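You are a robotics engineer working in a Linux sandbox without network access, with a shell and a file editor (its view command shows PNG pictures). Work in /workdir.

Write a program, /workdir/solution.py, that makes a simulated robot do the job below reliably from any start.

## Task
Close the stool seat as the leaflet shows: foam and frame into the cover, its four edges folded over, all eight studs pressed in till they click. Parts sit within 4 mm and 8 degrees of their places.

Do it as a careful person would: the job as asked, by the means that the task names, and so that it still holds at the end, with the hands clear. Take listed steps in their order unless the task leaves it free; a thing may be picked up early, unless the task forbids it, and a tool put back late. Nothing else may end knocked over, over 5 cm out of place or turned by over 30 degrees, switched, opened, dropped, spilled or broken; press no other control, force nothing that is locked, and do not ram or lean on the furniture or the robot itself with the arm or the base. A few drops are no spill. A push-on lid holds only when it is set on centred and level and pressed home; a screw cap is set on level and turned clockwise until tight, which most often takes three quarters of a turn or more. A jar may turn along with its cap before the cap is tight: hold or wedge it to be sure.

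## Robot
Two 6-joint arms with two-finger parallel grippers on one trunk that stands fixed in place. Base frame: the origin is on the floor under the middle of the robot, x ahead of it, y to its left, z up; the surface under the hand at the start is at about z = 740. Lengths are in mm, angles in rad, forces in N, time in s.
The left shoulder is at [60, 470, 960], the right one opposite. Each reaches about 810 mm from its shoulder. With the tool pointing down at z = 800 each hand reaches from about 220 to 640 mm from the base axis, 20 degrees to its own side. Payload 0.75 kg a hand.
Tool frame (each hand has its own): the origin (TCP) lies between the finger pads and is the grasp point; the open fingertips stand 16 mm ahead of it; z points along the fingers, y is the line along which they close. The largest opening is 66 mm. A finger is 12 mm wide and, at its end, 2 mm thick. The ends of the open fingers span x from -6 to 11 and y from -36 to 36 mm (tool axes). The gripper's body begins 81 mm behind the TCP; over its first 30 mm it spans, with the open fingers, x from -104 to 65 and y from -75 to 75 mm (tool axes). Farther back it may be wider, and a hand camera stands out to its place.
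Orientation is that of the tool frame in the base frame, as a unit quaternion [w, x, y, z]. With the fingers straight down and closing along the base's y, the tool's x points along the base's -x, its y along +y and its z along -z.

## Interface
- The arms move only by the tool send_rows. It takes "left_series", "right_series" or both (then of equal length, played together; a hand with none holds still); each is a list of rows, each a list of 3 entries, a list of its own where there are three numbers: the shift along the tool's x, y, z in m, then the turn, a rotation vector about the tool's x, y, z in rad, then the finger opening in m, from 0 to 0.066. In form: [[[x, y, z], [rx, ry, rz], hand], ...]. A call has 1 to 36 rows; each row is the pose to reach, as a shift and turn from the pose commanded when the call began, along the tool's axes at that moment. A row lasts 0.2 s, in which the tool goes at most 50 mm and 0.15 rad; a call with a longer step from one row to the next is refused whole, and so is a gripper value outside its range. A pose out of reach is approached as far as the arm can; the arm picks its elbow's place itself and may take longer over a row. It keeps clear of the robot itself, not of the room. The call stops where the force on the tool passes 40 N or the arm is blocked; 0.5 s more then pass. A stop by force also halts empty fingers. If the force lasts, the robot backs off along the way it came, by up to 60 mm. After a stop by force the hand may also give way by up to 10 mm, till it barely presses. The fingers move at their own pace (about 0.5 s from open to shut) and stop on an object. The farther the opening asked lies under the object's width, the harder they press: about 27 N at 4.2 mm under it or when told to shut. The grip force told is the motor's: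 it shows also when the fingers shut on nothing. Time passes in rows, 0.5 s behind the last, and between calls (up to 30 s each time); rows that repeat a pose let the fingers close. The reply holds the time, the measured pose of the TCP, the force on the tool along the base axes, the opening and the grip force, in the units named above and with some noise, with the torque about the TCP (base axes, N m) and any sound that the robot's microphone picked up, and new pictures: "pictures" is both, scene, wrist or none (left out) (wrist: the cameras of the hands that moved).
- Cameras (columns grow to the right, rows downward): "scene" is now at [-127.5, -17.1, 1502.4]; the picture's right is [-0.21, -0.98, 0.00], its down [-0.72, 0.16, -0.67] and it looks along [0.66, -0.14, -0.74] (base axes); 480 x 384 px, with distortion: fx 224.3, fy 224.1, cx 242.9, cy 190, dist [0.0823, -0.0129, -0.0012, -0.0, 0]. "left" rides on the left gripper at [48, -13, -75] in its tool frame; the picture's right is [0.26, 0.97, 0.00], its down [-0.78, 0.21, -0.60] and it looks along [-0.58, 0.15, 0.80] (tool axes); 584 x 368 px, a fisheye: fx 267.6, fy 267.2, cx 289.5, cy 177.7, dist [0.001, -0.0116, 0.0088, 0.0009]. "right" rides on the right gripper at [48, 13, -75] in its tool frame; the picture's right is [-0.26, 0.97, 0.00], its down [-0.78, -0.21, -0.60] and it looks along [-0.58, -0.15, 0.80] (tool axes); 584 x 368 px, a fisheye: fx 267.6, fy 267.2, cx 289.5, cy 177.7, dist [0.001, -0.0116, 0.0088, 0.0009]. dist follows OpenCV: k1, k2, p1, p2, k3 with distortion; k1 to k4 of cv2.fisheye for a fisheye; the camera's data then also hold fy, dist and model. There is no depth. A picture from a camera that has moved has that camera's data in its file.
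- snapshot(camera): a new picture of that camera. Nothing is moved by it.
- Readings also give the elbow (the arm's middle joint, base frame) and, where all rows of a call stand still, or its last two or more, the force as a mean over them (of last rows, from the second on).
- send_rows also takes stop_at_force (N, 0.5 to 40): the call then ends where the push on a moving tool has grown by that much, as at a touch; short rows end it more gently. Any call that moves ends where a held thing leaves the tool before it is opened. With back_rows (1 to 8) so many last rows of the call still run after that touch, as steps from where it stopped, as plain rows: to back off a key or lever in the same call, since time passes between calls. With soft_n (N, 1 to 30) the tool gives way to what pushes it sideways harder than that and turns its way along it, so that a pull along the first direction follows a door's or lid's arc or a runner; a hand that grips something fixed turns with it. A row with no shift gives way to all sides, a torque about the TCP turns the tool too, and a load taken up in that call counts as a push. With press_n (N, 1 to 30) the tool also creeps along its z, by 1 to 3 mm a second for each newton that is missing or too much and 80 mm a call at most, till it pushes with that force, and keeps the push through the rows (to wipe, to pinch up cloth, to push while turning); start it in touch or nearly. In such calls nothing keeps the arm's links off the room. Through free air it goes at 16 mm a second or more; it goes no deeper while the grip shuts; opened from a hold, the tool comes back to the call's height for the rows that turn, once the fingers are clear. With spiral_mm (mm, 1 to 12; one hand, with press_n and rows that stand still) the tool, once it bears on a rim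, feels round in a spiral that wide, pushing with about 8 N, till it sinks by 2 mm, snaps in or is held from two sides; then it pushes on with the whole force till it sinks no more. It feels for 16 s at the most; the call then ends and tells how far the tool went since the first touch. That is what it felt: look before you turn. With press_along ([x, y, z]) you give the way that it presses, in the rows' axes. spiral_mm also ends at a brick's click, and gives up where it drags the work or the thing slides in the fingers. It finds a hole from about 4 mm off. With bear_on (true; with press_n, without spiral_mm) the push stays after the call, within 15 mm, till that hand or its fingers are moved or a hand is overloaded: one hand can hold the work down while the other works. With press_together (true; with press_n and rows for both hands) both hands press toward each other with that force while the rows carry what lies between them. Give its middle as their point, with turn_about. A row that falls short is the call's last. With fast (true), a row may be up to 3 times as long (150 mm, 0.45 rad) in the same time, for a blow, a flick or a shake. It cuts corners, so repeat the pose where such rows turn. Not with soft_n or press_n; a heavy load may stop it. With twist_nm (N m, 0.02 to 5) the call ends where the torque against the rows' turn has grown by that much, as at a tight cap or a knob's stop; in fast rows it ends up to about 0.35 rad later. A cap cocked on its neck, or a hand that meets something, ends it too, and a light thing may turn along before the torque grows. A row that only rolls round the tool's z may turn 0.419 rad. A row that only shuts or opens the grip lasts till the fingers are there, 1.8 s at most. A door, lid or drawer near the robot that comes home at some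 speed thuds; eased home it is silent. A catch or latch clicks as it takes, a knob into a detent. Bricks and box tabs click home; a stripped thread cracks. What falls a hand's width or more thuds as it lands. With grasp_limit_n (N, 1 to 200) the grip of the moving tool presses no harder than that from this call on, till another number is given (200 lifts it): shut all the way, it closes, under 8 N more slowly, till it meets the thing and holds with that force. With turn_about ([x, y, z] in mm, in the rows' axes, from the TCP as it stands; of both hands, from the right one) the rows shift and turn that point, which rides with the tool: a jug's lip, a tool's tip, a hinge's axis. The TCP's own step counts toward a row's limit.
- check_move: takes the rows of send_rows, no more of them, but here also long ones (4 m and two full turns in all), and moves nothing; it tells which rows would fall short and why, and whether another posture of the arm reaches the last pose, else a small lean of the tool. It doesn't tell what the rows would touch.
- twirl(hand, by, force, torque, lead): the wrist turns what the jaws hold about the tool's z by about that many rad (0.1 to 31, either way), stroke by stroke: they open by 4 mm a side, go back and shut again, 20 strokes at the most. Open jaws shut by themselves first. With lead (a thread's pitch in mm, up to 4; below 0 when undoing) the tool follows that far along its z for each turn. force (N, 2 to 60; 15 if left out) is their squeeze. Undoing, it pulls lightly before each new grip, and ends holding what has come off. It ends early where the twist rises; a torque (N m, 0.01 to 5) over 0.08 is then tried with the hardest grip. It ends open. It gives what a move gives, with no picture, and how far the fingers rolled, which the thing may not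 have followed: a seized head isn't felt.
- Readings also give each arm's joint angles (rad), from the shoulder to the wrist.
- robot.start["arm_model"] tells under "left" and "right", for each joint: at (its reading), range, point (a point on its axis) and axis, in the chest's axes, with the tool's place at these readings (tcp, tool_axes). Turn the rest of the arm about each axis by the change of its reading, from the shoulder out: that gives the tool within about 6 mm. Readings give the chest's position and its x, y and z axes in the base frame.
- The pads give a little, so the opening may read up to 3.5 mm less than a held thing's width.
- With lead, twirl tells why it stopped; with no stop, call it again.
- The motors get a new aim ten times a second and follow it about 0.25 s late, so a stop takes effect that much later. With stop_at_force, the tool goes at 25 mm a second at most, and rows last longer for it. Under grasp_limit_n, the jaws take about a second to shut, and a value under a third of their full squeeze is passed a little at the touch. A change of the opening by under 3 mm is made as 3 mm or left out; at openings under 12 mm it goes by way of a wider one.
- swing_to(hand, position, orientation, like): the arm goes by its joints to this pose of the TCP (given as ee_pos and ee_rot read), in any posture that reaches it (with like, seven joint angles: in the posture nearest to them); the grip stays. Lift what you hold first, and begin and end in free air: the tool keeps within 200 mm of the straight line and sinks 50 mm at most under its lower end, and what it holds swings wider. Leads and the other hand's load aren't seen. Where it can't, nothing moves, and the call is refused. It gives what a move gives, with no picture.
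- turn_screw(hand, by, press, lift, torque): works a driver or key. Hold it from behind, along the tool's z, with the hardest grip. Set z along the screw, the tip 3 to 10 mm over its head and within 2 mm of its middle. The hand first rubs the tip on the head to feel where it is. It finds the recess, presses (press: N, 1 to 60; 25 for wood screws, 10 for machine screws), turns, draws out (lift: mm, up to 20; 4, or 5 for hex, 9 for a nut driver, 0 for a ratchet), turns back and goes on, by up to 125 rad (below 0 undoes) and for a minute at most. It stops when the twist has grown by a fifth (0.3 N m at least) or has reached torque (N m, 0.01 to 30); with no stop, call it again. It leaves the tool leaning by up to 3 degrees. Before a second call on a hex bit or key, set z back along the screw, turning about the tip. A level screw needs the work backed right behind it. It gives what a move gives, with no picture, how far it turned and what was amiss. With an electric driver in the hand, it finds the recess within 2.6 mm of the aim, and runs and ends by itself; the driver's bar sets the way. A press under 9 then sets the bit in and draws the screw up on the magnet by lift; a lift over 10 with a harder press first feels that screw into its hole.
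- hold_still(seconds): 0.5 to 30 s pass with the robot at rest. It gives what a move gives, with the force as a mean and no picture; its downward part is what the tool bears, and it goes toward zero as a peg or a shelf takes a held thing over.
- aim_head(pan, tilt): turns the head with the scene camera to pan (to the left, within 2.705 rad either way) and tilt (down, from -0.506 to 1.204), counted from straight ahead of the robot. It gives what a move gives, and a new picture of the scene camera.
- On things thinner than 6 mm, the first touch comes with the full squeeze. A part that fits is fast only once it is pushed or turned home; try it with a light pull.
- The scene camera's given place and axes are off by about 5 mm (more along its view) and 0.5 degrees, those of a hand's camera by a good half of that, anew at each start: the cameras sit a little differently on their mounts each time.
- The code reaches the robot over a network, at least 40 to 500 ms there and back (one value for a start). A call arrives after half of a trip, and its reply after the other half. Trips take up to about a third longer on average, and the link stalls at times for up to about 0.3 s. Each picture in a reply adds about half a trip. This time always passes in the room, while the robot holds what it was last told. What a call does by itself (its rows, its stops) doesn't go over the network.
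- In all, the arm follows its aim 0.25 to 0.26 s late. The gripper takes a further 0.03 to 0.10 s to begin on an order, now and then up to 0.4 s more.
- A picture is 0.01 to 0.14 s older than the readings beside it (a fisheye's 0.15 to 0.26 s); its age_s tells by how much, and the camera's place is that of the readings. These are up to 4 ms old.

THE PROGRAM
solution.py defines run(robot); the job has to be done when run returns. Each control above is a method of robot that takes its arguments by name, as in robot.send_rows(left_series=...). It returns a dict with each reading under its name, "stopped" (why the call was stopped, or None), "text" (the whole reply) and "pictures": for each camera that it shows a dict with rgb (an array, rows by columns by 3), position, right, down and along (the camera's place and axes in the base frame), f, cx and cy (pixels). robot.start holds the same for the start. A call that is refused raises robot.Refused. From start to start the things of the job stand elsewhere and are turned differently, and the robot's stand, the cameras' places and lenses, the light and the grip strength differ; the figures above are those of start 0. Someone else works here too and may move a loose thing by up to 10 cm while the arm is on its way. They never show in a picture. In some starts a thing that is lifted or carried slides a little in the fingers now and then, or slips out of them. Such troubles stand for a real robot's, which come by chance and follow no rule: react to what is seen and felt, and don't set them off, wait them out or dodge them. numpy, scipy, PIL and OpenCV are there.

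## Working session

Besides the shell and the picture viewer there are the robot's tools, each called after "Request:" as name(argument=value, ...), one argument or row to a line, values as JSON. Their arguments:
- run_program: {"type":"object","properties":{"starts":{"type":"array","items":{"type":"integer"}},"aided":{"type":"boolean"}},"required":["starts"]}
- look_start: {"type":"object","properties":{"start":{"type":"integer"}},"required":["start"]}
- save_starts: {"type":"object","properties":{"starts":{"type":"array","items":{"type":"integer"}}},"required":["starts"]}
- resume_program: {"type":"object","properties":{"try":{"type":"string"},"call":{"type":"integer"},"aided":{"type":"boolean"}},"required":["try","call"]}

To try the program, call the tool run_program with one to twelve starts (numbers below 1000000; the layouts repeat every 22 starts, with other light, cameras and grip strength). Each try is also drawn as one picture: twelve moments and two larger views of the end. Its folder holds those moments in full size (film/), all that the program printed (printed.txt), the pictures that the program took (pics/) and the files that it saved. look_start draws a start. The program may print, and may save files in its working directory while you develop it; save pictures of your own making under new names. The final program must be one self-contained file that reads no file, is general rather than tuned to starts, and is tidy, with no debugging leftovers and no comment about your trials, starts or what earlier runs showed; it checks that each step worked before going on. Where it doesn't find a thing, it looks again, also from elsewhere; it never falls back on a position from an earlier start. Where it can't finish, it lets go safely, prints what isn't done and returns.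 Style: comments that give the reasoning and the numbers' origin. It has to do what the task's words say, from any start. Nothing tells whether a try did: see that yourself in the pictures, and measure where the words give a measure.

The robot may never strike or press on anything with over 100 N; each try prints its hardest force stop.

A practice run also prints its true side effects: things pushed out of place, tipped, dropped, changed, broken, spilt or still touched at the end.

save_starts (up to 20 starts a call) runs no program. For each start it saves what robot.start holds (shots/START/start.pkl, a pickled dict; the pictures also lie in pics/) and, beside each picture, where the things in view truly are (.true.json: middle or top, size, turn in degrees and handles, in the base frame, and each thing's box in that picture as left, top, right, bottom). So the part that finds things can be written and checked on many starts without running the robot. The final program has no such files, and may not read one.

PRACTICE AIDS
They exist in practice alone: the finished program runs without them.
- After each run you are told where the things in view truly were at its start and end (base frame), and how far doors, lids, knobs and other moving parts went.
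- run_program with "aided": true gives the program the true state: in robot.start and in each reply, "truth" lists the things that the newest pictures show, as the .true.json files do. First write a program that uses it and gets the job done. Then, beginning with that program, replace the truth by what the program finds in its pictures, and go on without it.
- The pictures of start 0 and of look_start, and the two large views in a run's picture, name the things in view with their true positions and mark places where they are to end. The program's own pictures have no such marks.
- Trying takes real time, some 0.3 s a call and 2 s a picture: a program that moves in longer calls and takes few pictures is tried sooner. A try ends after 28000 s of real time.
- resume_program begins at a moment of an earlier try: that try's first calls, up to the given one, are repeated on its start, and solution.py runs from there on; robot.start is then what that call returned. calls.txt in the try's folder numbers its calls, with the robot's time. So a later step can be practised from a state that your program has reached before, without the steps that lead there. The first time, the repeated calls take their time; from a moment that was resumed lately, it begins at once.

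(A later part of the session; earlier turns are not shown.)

```bash
cd /workdir && cat src/20_edges.py src/30_map.py dev/lib.py dev/t11.py
```

```text
# ---------------------------------------------------------------- fitting outlines to pictures

class Outline:
    """Points on the edges of a thing: place, tangent, the way to the darker
    side and the normal of the face that has to be seen for the edge to count."""

    def __init__(self, points, tangents, darker, normals):
        self.parts = [np.array(np.broadcast_to(a, np.shape(points)), float)
                      for a in (points, tangents, darker, normals)]
        self.points, self.tangents, self.darker, self.normals = self.parts

    def __add__(self, other):
        return Outline(*(np.vstack(pair) for pair in zip(self.parts, other.parts)))

    def moved(self, R, shift=(0, 0, 0)):
        return Outline(self.points @ R.T + shift, *(a @ R.T for a in self.parts[1:]))

    def only(self, keep):
        return Outline(*(a[keep] for a in self.parts))


def line(a, b, darker, normal=UP, step=6.0, inset=3.0):
    a, b = np.array(a, float), np.array(b, float)
    length = np.linalg.norm(b - a)
    s = np.linspace(inset, length - inset, max(2, int(length / step)))
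    return Outline(a + s[:, None] * unit(b - a), unit(b - a), darker, normal)


def rectangle(half, z, dark_outside, inset):
    sign = 1 if dark_outside else -1
    sides = [line([half[k % 2], -half[1 - k % 2], z], [half[k % 2], half[1 - k % 2], z],
                  [sign, 0, 0], inset=inset).moved(rot_z(k * np.pi / 2)) for k in range(4)]
    return sum(sides[1:], sides[0])


def hole(centre, radius, count):
    a = np.arange(count) * 2 * np.pi / count
    out = np.stack([np.cos(a), np.sin(a), 0 * a], 1)
    return Outline(out * radius + centre, np.cross(UP, out), -out, UP)


def find_edges(pic, grey, outline, reach, free):
    """Looks across each point of an outline (camera axes) for the step to darker.

    Gives which points are in view, which have a step, its pixel and the way across."""
    X = outline.points
    uv = pic.pixels(X)
    along = unit(pic.pixels(X + 0.5 * outline.tangents) - uv)
    across = np.stack([-along[:, 1], along[:, 0]], 1)
    across *= np.sign(((pic.pixels(X + 0.5 * outline.darker) - uv) * across).sum(1))[:, None]
    s = np.arange(-reach - 2, reach + 2.01, 0.5)
    grid = uv[:, None] + s[:, None] * across[:, None]
    profile = sum(sample(grey, grid + k * along[:, None]) for k in (-1, 0, 1)) / 3
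    open_view = sample(free, grid, cv2.INTER_NEAREST) > 0
    fall = -2 * gaussian_filter1d(profile, 1.6, axis=1, order=1) * open_view
    fall[:, :3] = fall[:, -3:] = 0
    n = np.arange(len(X))
    i = (fall * np.exp(-0.5 * (s / reach) ** 2)).argmax(1)
    for _ in range(3):                      # from the weighted peak to the true one
        i = np.clip(i, 1, len(s) - 2)
        i = i + (fall[n, i + 1] > fall[n, i]) - 1 * (fall[n, i - 1] > fall[n, i])
    i = np.clip(i, 1, len(s) - 2)
    a, b, c = fall[n, i - 1], fall[n, i], fall[n, i + 1]
    offset = s[i] + 0.25 * (a - c) / np.minimum(a - 2 * b + c, -1e-6)
    seen = open_view[:, len(s) // 2] & ((unit(X) * outline.normals).sum(1) < -0.12)
    # The grain gives slopes of 1 to 2 grey levels a pixel; real edges give over 10.
    found = seen & (b > 5) & (a > 0) & (c > 0) & (np.abs(offset) <= reach)
    return seen, found, uv + across * offset[:, None], across


class Fit:
    """Fits outline_at(x), given in the camera's axes, to the picture's edges.

    The numbers x are scaled so that about 1 is to be expected of each. One more
    number takes up the glare, by which bright faces look up to 0.5 px too large."""

    def __init__(self, pic, outline_at, count, reaches, grey=None, free=None):
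        grey = pic.rgb[..., 0] if grey is None else grey
        free = pic.free if free is None else free
        x = np.zeros(count + 1)
        for reach in reaches:
            seen, found, uv, across = find_edges(pic, grey, outline_at(x[:-1]), reach, free)

            def misses(x):
                miss = ((pic.pixels(outline_at(x[:-1]).points) - uv) * across).sum(1)
                return (miss + 0.3 * x[-1])[found]

            scatter = max(0.25, reach / 6)
            for _ in range(3):
                r = misses(x)
                J = np.array([misses(x + 1e-3 * e) - r for e in np.eye(count + 1)]).T / 1e-3
                w = 1 / (scatter**2 + r * r)                # Cauchy weights
                x = x - np.linalg.solve(J.T * w @ J + np.eye(count + 1), J.T @ (w * r) + x)
        r = misses(x)
        self.x, self.outline = x[:-1], outline_at(x[:-1])
        self.seen, self.good = seen, found.copy()
        self.good[found] = np.abs(r) < 0.8
        self.uv, self.across = uv, across
        self.count = int(self.good.sum())
        self.share = self.count / max(seen.sum(), 1)


def search(pic, outline, centre, span, yaws, z=TABLE, cell=4.0, best=4):
    """The likeliest poses of a level outline within span (x, y) of centre.

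    The picture is laid out as top views, one for each height in the outline, and
    the fall in brightness across the outline is summed for every place and yaw."""
    margin = np.abs(outline.points[:, :2]).max() * 1.42 + 2 * cell
    pad = int(margin / cell)
    nx, ny = (2 * int(s / cell) + 1 for s in span)
    xs = centre[0] + cell * (np.arange(nx + 2 * pad) - pad - nx // 2)
    ys = centre[1] + cell * (np.arange(ny + 2 * pad) - pad - ny // 2)
    X, Y = np.meshgrid(xs, ys, indexing="ij")
    grey = cv2.GaussianBlur(pic.rgb[..., 0], (0, 0), 1.5 if pic.fisheye else 0.5)
    levels = np.round(outline.points[:, 2] / 5) * 5
    falls = {}
    for level in np.unique(levels):
        uv = pic.project(np.stack([X, Y, 0 * X + z + level], -1))
        free = cv2.erode(sample(pic.free, uv, cv2.INTER_NEAREST), np.ones((3, 3), np.uint8))
        fall = -np.array(np.gradient(sample(grey, uv)))
        fall *= free / (np.hypot(*fall) + 12)       # all clear edges count alike
        falls[level] = [cv2.GaussianBlur(f, (0, 0), 0.9) for f in fall]
    scores = np.zeros((len(yaws), nx, ny), np.float32)
    for score, yaw in zip(scores, yaws):
        turned = outline.moved(rot_z(yaw))
        cells = np.round(turned.points[:, :2] / cell).astype(int) + pad
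        ways = unit(turned.darker[:, :2]).astype(np.float32)
        for (i, j), way, level in zip(cells[::2], ways[::2], levels[::2]):
            for k in (0, 1):
                score += way[k] * falls[level][k][i:i + nx, j:j + ny]
    poses = []
    for _ in range(best):
        k, i, j = np.unravel_index(scores.argmax(), scores.shape)
        poses.append(np.array([xs[i + pad], ys[j + pad], yaws[k]]))
        scores[np.abs(wrap(yaws - yaws[k], np.pi)) < 7 * DEG,
               max(i - 3, 0):i + 4, max(j - 3, 0):j + 4] = -1e9
    return poses


# ---------------------------------------------------------------- self-calibration

# The readings are off by a steady angle in each joint (most in the wrist), by a
# little sag under the hand's weight, and by the camera's seat on the hand. These
# are the sizes to expect: 6 offsets, 4 sags (rad per m of lever), 3 + 3 for the seat.
ARM_SPREAD = np.r_[np.array([2, 1, 1, 3, 2, 3]) * DEG, np.array([0.5, 0.5, 4, 2]) * DEG,
                   [4.0] * 3, [0.4 * DEG] * 3]
SCENE_SPREAD = np.r_[[6.0] * 3, [0.5 * DEG] * 3]
THING_SPREAD = np.array([40.0, 40.0, 0.3])
SLACK = np.r_[[0.4] * 3, [0.1 * DEG] * 3]       # what this model leaves unexplained


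def joint_error(hand, q, values):
    error = values[:6].copy()
    error[1:5] -= values[6:10] * jacobian(hand, q)[2, 1:5] / 1000
    return error


class Map:
    """Estimates the arms' errors, the cameras' seats and the things' poses together.

    Each sighting ties a camera to a thing; all are solved by least squares."""

    def __init__(self, start):
        self.values, self.priors, self.seats, self.sightings = {}, {}, {}, []
        self.add("scene", np.zeros(6), SCENE_SPREAD)
        for hand in SIDE:
            self.add(hand, np.zeros(16), ARM_SPREAD)
            p, R = forward(hand, read_joints(start, hand))
            pic = Picture(hand, start["pictures"][hand])
            self.seats[hand] = R.T @ (pic.p - p), R.T @ pic.R

    def add(self, key, values, spread):
        self.values[key] = np.array(values, float)
        self.priors[key] = [np.array(values, float), np.array(spread, float)]

    def true_joints(self, hand, q):
        return q + joint_error(hand, q, self.values[hand])

    def read_joints(self, hand, q):
        return q - joint_error(hand, q - self.values[hand][:6], self.values[hand])

    def seat(self, hand, values=None):
        values = self.values[hand] if values is None else values
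        p, R = self.seats[hand]
        return p + values[10:13], rot(values[13:16]) @ R

    def camera(self, name, told, q, values):
        if name == "scene":
            return told[0] + values[:3], rot(values[3:]) @ told[1]
        p, R = forward(name, q + joint_error(name, q, values))
        seat_p, seat_R = self.seat(name, values)
        return p + R @ seat_p, R @ seat_R

    def correct(self, pic):
        pic.p, pic.R = self.camera(pic.name, pic.told, pic.q, self.values[pic.name])
        return pic

    def note(self, pic, key, z, fit, R, shift):
        """Keeps a fit, which saw the thing's axes R and origin shift in the camera's."""
        X, across = fit.outline.points[fit.good], fit.across[fit.good]
        uv = pic.pixels(X)
        slope = np.array([((pic.pixels(X + 0.01 * e) - uv) * across).sum(1) / 0.01
                          for e in np.eye(3)]).T
        J = np.c_[slope, np.cross(X, slope), np.ones(len(X))]
        miss = ((uv - fit.uv[fit.good]) * across).sum(1)
        # Neighbouring edge points err together, so each counts as 0.5 px only.
        cover = np.linalg.inv(J.T @ J / 0.25 + np.diag(np.r_[[50.0] * 3, [0.3] * 3, 0.3] ** -2))
        best = -(cover @ J.T @ miss / 0.25)[:6]
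        weight = np.linalg.inv(np.linalg.cholesky(cover[:6, :6] + np.diag(SLACK**2)))
        name, told, q = pic.name, pic.told, pic.q

        def misses(values):
            p, axes = self.camera(name, told, q, values[:-3])
            turn = axes.T @ rot_z(values[-1]) @ R.T
            origin = axes.T @ (np.r_[values[-3:-1], z] - p)
            return weight @ (np.r_[origin - turn @ shift, rot_vector(turn)] - best)

        self.sightings.append({"keys": (name, key), "misses": misses, "at": None})
        self.solve()

    def solve(self):
        keys = list(self.values)
        ends = np.cumsum([len(self.values[k]) for k in keys])
        where = {k: np.arange(e - len(self.values[k]), e) for k, e in zip(keys, ends)}
        prior, spread = (np.concatenate([self.priors[k][i] for k in keys]) for i in (0, 1))
        x = np.concatenate([self.values[k] for k in keys])
        for _ in range(6):
            H, g = np.diag(spread ** -2.0), (x - prior) / spread**2
            for s in self.sightings:
                i = np.concatenate([where[k] for k in s["keys"]])
                if s["at"] is None or np.abs((x[i] - s["at"]) / spread[i]).max() > 0.15:
                    s["at"], s["r"] = x[i], s["misses"](x[i])
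                    steps = spread[i] * 1e-4
                    s["J"] = np.array([s["misses"](x[i] + e) - s["r"]
                                       for e in np.diag(steps)]).T / steps
                    s.setdefault("trust", 1.0)
                else:                                   # a sighting far off counts less
                    r = s["r"] + s["J"] @ (x[i] - s["at"])
                    s["trust"] = 1 / (1 + r @ r / 40)
                H[np.ix_(i, i)] += s["trust"] * s["J"].T @ s["J"]
                g[i] += s["trust"] * s["J"].T @ (s["r"] + s["J"] @ (x[i] - s["at"]))
            x = x - np.linalg.solve(H, g)
        for k in keys:
            self.values[k] = x[where[k]]


# dev helper: loads the program's parts into one namespace
import glob,pickle,json,sys
for _f in sorted(glob.glob('/workdir/src/*.py')): exec(compile(open(_f).read(),_f,'exec'))
np.set_printoptions(precision=2,suppress=True,linewidth=170)
def save(n,im): cv2.imwrite(n,np.ascontiguousarray(np.clip(im,0,255).astype(np.uint8)[...,::-1]))
def zoom(im,k): return cv2.resize(np.clip(im,0,255).astype(np.uint8),None,fx=k,fy=k,interpolation=cv2.INTER_CUBIC)
def tile(ims,cols):
    h=max(i.shape[0] for i in ims);w=max(i.shape[1] for i in ims)
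    W=np.zeros((h*((len(ims)+cols-1)//cols),w*min(cols,len(ims)),3),np.uint8)
    for k,i in enumerate(ims): W[h*(k//cols):h*(k//cols)+i.shape[0],w*(k%cols):w*(k%cols)+i.shape[1]]=np.clip(i,0,255)
    return W
def dots(im,uv,k,col,r=1):
    for u in np.reshape(uv,(-1,2)):
        if np.abs(u).max()<5000: cv2.circle(im,tuple(int(round(v)) for v in ((u+.5)*k-.5)*16),r*16,col,-1,cv2.LINE_AA,4)
import sys; sys.path.insert(0,'/workdir/dev')
from lib import *
import time
from fit import finger_mask
FR=rectangle((136,121),20,True,10)+rectangle((81,71),20,False,8)
FO=rectangle((135,120),40,True,14)+hole([37,0,40],23,24)+hole([-37,0,40],23,24)
def sight(M,pic,ol,key,span=48):
    pose=M.values[key]; best=None
    for c in search(pic,ol,pose,(span,span),pose[2]+np.arange(-9,9.1,3)*DEG,best=3):
        R0=pic.R.T@rot_z(c[2]); t0=pic.R.T@(np.r_[c[:2],TABLE]-pic.p)
        def at(x): return ol.moved(rot(x[3:]*3*DEG)@R0,t0+x[:3]*10)
        f=Fit(pic,at,6,(12,8,5,3,2,2))
        if best is None or f.count>best[0].count: best=f,rot(f.x[3:]*3*DEG)@R0,t0+f.x[:3]*10
        if f.share>.85: break
    M.note(pic,key,TABLE,*best); return best[0]
out={}
for s,fp,op in ((3,(344,-415,-2),(360,262,-4)),(7,(332,-383,2),(339,360,172))):
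  log=pickle.load(open(f'runs/006_start{s}/log.pkl','rb')); M=Map(pickle.load(open(f'shots/{s}/start.pkl','rb')))
  for name,h,pose,ol in (('webbed stool frame','right',fp,FR),('cored foam cushion','left',op,FO)):
    M.add(name,np.array(pose)*[1,1,DEG],[.3,.3,.3*DEG])
    L=[r for r in log if r['tag']==name]; valid=finger_mask([r['pictures'][h]['rgb'] for r in L]); t=time.time(); sh=[]
    for r in L:
        pic=Picture(h,r['pictures'][h]); pic.q=read_joints(r,h); pic.free=valid; M.correct(pic)
        f=sight(M,pic,ol,name); sh.append(f.share)
    v=M.values[h]; print(s,h,np.array(sh),time.time()-t); print(v[:10]/DEG,v[10:13],v[13:]/DEG,M.seat(h)[0],M.values[name]/[1,1,DEG])
    print(np.array([np.linalg.norm(x['misses'](np.r_[M.values[x['keys'][0]],M.values[x['keys'][1]]])) for x in M.sightings if x['keys'][0]==h]))
  out[s]=M.values,M.seats
pickle.dump(out,open('dev/maps.pkl','wb'))
```

```bash
cd /workdir && cat dev/core.py solution.py dev/summ.py dev/sheet.py; cat shots/0/pics/000_scene.true.json | head -150
```

```text
import numpy as np, pickle, json, cv2
from scipy.spatial.transform import Rotation as Rot
def quat(R):
    x,y,z,w=Rot.from_matrix(R).as_quat(); return [float(w),float(x),float(y),float(z)]
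def mat(q): return Rot.from_quat([q[1],q[2],q[3],q[0]]).as_matrix()
def Rz(a): c,s=np.cos(a),np.sin(a); return np.array([[c,-s,0],[s,c,0],[0,0,1.]])
def Ry(a): c,s=np.cos(a),np.sin(a); return np.array([[c,0,s],[0,1.,0],[-s,0,c]])
def Rx(a): c,s=np.cos(a),np.sin(a); return np.array([[1.,0,0],[0,c,-s],[0,s,c]])
def rv(v): return Rot.from_rotvec(v).as_matrix()
def lg(R): return Rot.from_matrix(R).as_rotvec()
DOWN=np.diag([-1.,1,-1])
def ori(yaw=0,tilt=0,tdir=None):
    if tdir is None: tdir=yaw
    a=np.radians(tdir)
    return rv(np.array([np.sin(a),-np.cos(a),0])*np.radians(tilt))@Rz(np.radians(yaw))@DOWN
SIDE={'right':1,'left':-1}
def shoulder(h): return np.array([60,-470*SIDE[h],960.])
L1=np.hypot(300,59.55);A1=np.arctan2(59.55,300);L2=300;L3=199.7
def q6(r,h): q=r[h+'_joint angles']; return np.array(q)[[0,1,3,4,5,6]]
def fk(h,q):
    s=SIDE[h]; R=Rz(s*q[0]); p=shoulder(h)+R@Ry(q[1]+A1)@[0,0,L1]
    R=R@Ry(q[1]+q[2]); p=p+R[:,2]*L2
    R=R@Rz(s*q[3])@Ry(q[4])@Rz(s*q[5]); return p+R[:,2]*L3,R
def ik(h,p,R):
    s=SIDE[h]; w=np.asarray(p,float)-R[:,2]*L3-shoulder(h)
    th=np.arctan2(w[1],w[0]); r=np.hypot(w[0],w[1]); d=np.hypot(r,w[2])
    if d>L1+L2-0.5: return None
    g=np.arctan2(r,w[2]); a=g-np.arccos((L1*L1+d*d-L2*L2)/(2*L1*d)); b=g+np.arccos((L2*L2+d*d-L1*L1)/(2*L2*d))
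    M=(Rz(th)@Ry(b)).T@R
    return np.array([s*th,a-A1,b-a+A1,s*np.arctan2(M[1,2],M[0,2]),np.arccos(M[2,2]),s*np.arctan2(M[2,1],-M[2,0])])
class Cam:
    def __init__(s,d):
        s.p=np.array(d['position'],float); R=np.array([d['right'],d['down'],d['along']],float).T
        u,_,v=np.linalg.svd(R); s.R=u@v
        s.f=np.array([d['f'],d['fy']]); s.c=np.array([d['cx'],d['cy']]); s.k=np.array(d['dist'],float); s.fish=d['model']=='fisheye'
        s.rgb=d.get('rgb')
    def projc(s,X):
        k=s.k
        if s.fish:
            r=np.hypot(X[...,0],X[...,1])+1e-9; t=np.arctan2(r,X[...,2]); t2=t*t
            m=t*(1+t2*(k[0]+t2*(k[1]+t2*(k[2]+t2*k[3]))))/r
            return X[...,:2]*m[...,None]*s.f+s.c
        x=X[...,0]/X[...,2];y=X[...,1]/X[...,2];r2=x*x+y*y
        m=1+r2*(k[0]+r2*(k[1]+r2*k[4]))
        return np.stack([x*m+2*k[2]*x*y+k[3]*(r2+2*x*x),y*m+k[2]*(r2+2*y*y)+2*k[3]*x*y],-1)*s.f+s.c
    def proj(s,X): return s.projc((np.asarray(X,float)-s.p)@s.R)
    def rayc(s,uv):
        uv=np.asarray(uv,float); m=(uv-s.c)/s.f; k=s.k
        if s.fish:
            td=np.linalg.norm(m,axis=-1)+1e-12; t=td.copy()
            for _ in range(8):
                t2=t*t; t=td/(1+t2*(k[0]+t2*(k[1]+t2*(k[2]+t2*k[3]))))
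            return np.concatenate([m*(np.sin(t)/td)[...,None],np.cos(t)[...,None]],-1)
        x=m.copy()
        for _ in range(15):
            X=np.concatenate([x,np.ones_like(x[...,:1])],-1); x=x+(uv-s.projc(X))/s.f*0.8
        X=np.concatenate([x,np.ones_like(x[...,:1])],-1); return X/np.linalg.norm(X,axis=-1,keepdims=True)
    def ray(s,uv): return s.rayc(uv)@s.R.T
    def onz(s,uv,z):
        d=s.ray(uv); return s.p+d*((z-s.p[2])/d[...,2])[...,None]
def loadcam(path):
    d=json.load(open(path.replace('.png','.json'))); d['rgb']=cv2.imread(path)[...,::-1].copy(); return Cam(d)
def topview(cam,z,x0,x1,y0,y1,res):
    xs=np.arange(x1,x0,-res);ys=np.arange(y1,y0,-res)
    X,Y=np.meshgrid(xs,ys,indexing='ij'); uv=cam.proj(np.stack([X,Y,0*X+z],-1)).astype(np.float32)
    return cv2.remap(cam.rgb,uv[...,0],uv[...,1],cv2.INTER_CUBIC)
def save(n,im): cv2.imwrite(n,np.ascontiguousarray(im[...,::-1]) if im.ndim==3 else im)
def chain(h,q):
    s=SIDE[h]; S=shoulder(h); R1=Rz(s*q[0]); E=S+R1@Ry(q[1]+A1)@[0,0,L1]
    R3=R1@Ry(q[1]+q[2]); W=E+R3[:,2]*L2; R4=R3@Rz(s*q[3]); R5=R4@Ry(q[4]); R=R5@Rz(s*q[5]); p=W+R[:,2]*L3
    pts=np.array([S,S,E,W,W,W]); ax=np.array([[0,0,s],R1[:,1],R1[:,1],s*R3[:,2],R4[:,1],s*R[:,2]])
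    return pts,ax,p,R
def jac(h,q):
    pts,ax,p,R=chain(h,q); return np.vstack([np.cross(ax,p-pts).T/1000,ax.T])
def gravfeat(h,q):
    pts,ax,p,R=chain(h,q); g=np.array([0,0,-9.81])
    M=[(pts[2],2),(pts[3],3),(pts[3]+R[:,2]*90,6)]
    return np.array([[ (ax[j]@np.cross((m-pts[j])/1000,g) if j<n else 0) for m,n in M] for j in range(6)])
import sys; sys.path.insert(0,'/workdir/dev')
from core import *
np.set_printoptions(precision=2,suppress=True,linewidth=190)
def run(robot):
    h='right'; log=[]
    st={}
    def sw(p,R):
        q=ik(h,p,R); r=robot.swing_to(hand=h,position=[float(v) for v in p],orientation=quat(R),like=[float(v) for v in np.insert(q,2,0)]); st['c']=q
    def go(c,g=0.0,n=1,tag='',**k):
        p0,R0=fk(h,st['c']); rows=[]
        for i in range(1,n+1):
            p,R=fk(h,st['c']+(c-st['c'])*i/n); rows.append([(R0.T@(p-p0)/1000).tolist(),lg(R0.T@R).tolist(),g])
        r=robot.send_rows(right_series=rows,**k); st['c']=c.copy(); r.pop('truth',0); log.append((tag,c.copy(),r))
        print(tag,np.array(r['right_ee_pos'])-P0,np.degrees(q6(r,h)-c0),np.degrees(q6(r,h)-c),file=f); return r
    f=open('out.txt','w')
    P0=np.array([420,-150,950.]);R0=ori(40,15)
    sw(P0,R0); c0=st['c'].copy()
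    for k in range(4): go(c0,tag='zero')
    for k in range(1,15): go(c0+np.radians([.05*k,0,0,0,0,0]),tag='j1')
    for k in range(1,12): go(c0+np.radians([.7,0,0,0,0.1*k,0]),tag='j5')
    sw(P0,R0); go(c0,tag='zero')
    for k in range(1,15): go(ik(h,P0+[0,0,-0.5*k],R0),tag='dz')
    for k in range(1,15): go(ik(h,P0+[0.5*k,0,-7],R0),tag='dx')
    sw([350,-350,900],ori(0,0)); print(robot.send_rows(right_series=[[[0,0,0],[0,0,0],0]])['text'])
    P0=np.array([335,-445,800.])
    for z in list(range(800,735,-5))+list(range(735,791,5)):
        r=go(ik(h,[335,-445,z],ori(0,0)),tag='press %d'%z,n=4 if z==800 else 1); print('    F',r['right_force'],r['stopped'],file=f)
    f.close()
import json,glob,pickle,sys
for s in range(20):
    seen={}
    for c in ['scene','left','right']:
        d=json.load(open(f'shots/{s}/pics/000_{c}.true.json'))
        for t in d['things']:
            seen[(t['name'],tuple(t['centre']))]=t
    d=pickle.load(open(f'shots/{s}/start.pkl','rb'))
    print('==',s,d['left_ee_pos'],d['right_ee_pos'],d['chest position'],d['head pan, tilt'],d['pictures']['scene']['position'])
    for (n,c),t in sorted(seen.items()):
        if 'edge' in n: continue
        print('   ',n,c,t.get('size'),t.get('yaw'),t.get('tilt'))
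import sys
from PIL import Image, ImageDraw
def sheet(files,out,cols=3,scale=1.0):
    ims=[Image.open(f).convert('RGB') for f in files]
    w=int(max(i.width for i in ims)*scale);h=int(max(i.height for i in ims)*scale)
    W=Image.new('RGB',(w*min(cols,len(ims)),h*((len(ims)+cols-1)//cols)))
    for k,i in enumerate(ims):
        if scale!=1: i=i.resize((int(i.width*scale),int(i.height*scale)),Image.LANCZOS)
        ImageDraw.Draw(i).text((3,3),files[k].split('/')[-1],fill=(255,255,0))
        W.paste(i,(w*(k%cols),h*(k//cols)))
    W.save(out)
if __name__=='__main__':
    sheet(sys.argv[4:],sys.argv[1],int(sys.argv[2]),float(sys.argv[3]))
{"time_s": 0.0, "things": [{"name": "sewn seat cover", "centre": [382.0, -153.0, 764.0], "size": [284.0, 254.0, 49.0], "yaw": -88.0, "tilt": 0, "foot_top_z": [740.0, 789.0], "box": [209, 185, 297, 257]}, {"name": "cored foam cushion", "centre": [388.0, 230.0, 760.0], "size": [270.0, 240.0, 40.0], "yaw": 6.0, "tilt": 0, "foot_top_z": [740.0, 780.0], "box": [108, 199, 189, 283]}, {"name": "webbed stool frame", "centre": [395.0, -487.0, 750.0], "size": [272.0, 242.0, 20.0], "yaw": -13.0, "tilt": 0, "foot_top_z": [740.0, 760.0], "box": [293, 179, 368, 233]}, {"name": "seat stud", "centre": [641.0, 48.0, 754.0], "size": [20.0, 20.0, 28.0], "yaw": -8.0, "tilt": 0, "foot_top_z": [740.0, 768.0], "box": [193, 178, 197, 185]}, {"name": "seat stud", "centre": [533.0, 244.0, 754.0], "size": [20.0, 20.0, 28.0], "yaw": 105.0, "tilt": 180, "foot_top_z": [740.0, 768.0]}, {"name": "seat stud", "centre": [635.0, 194.0, 754.0], "size": [20.0, 20.0, 28.0], "yaw": 98.0, "tilt": 0, "foot_top_z": [740.0, 768.0], "box": [160, 184, 164, 189]}, {"name": "seat stud", "centre": [711.0, 295.0, 754.0], "size": [20.0, 20.0, 28.0], "yaw": 6.0, "tilt": 0, "foot_top_z":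 [740.0, 768.0], "box": [137, 176, 142, 181]}, {"name": "seat stud", "centre": [688.0, -388.0, 754.0], "size": [20.0, 20.0, 28.0], "yaw": 44.0, "tilt": 0, "foot_top_z": [740.0, 768.0]}, {"name": "seat stud", "centre": [622.0, -252.0, 754.0], "size": [20.0, 20.0, 28.0], "yaw": 161.0, "tilt": 0, "foot_top_z": [740.0, 768.0]}, {"name": "seat stud", "centre": [735.0, -474.0, 754.0], "size": [20.0, 20.0, 28.0], "yaw": -68.0, "tilt": 0, "foot_top_z": [740.0, 768.0]}, {"name": "seat stud", "centre": [643.0, -310.0, 754.0], "size": [20.0, 20.0, 28.0], "yaw": 178.0, "tilt": 0, "foot_top_z": [740.0, 768.0]}, {"name": "notched rail", "centre": [468.0, 685.0, 764.0], "size": [117.0, 16.0, 48.0], "yaw": -90.0, "tilt": 0, "foot_top_z": [740.0, 788.0], "box": [-8, 233, 35, 250]}, {"name": "right cover edge", "centre": [389.0, -313.0, 790.0], "handles": [[389.0, -329.0, 803.0]], "moves": "turns", "axis": [1.0, 0.04, 0.0], "pivot": [388.0, -294.0, 789.0], "now": 132.0, "shut_open": [0.0, 140.0], "box": [275, 186, 303, 231]}, {"name": "long cleat", "centre": [403.0, 772.0, 746.0], "size": [236.0, 24.0, 12.0], "yaw": -90.0, "tilt": 0, "foot_top_z": [740.0, 752.0], "box": [-9, 254, 20, 268]}, {"name": "back cover edge", "centre": [527.0, -147.0, 790.0], "handles": [[543.0, -146.0, 803.0]], "moves": "turns", "axis": [-0.04, 1.0, 0.0], "pivot": [508.0, -148.0, 789.0], "now": 132.0, "shut_open": [0.0, 140.0], "box": [212, 178, 271, 196]}, {"name": "front cover edge", "centre": [236.0, -159.0, 790.0], "handles": [[221.0, -160.0, 803.0]], "moves": "turns", "axis": [0.04, -1.0, 0.0], "pivot": [256.0, -158.0, 789.0], "now": 132.0, "shut_open": [0.0, 140.0], "box": [223, 234, 296, 257]}]}
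```

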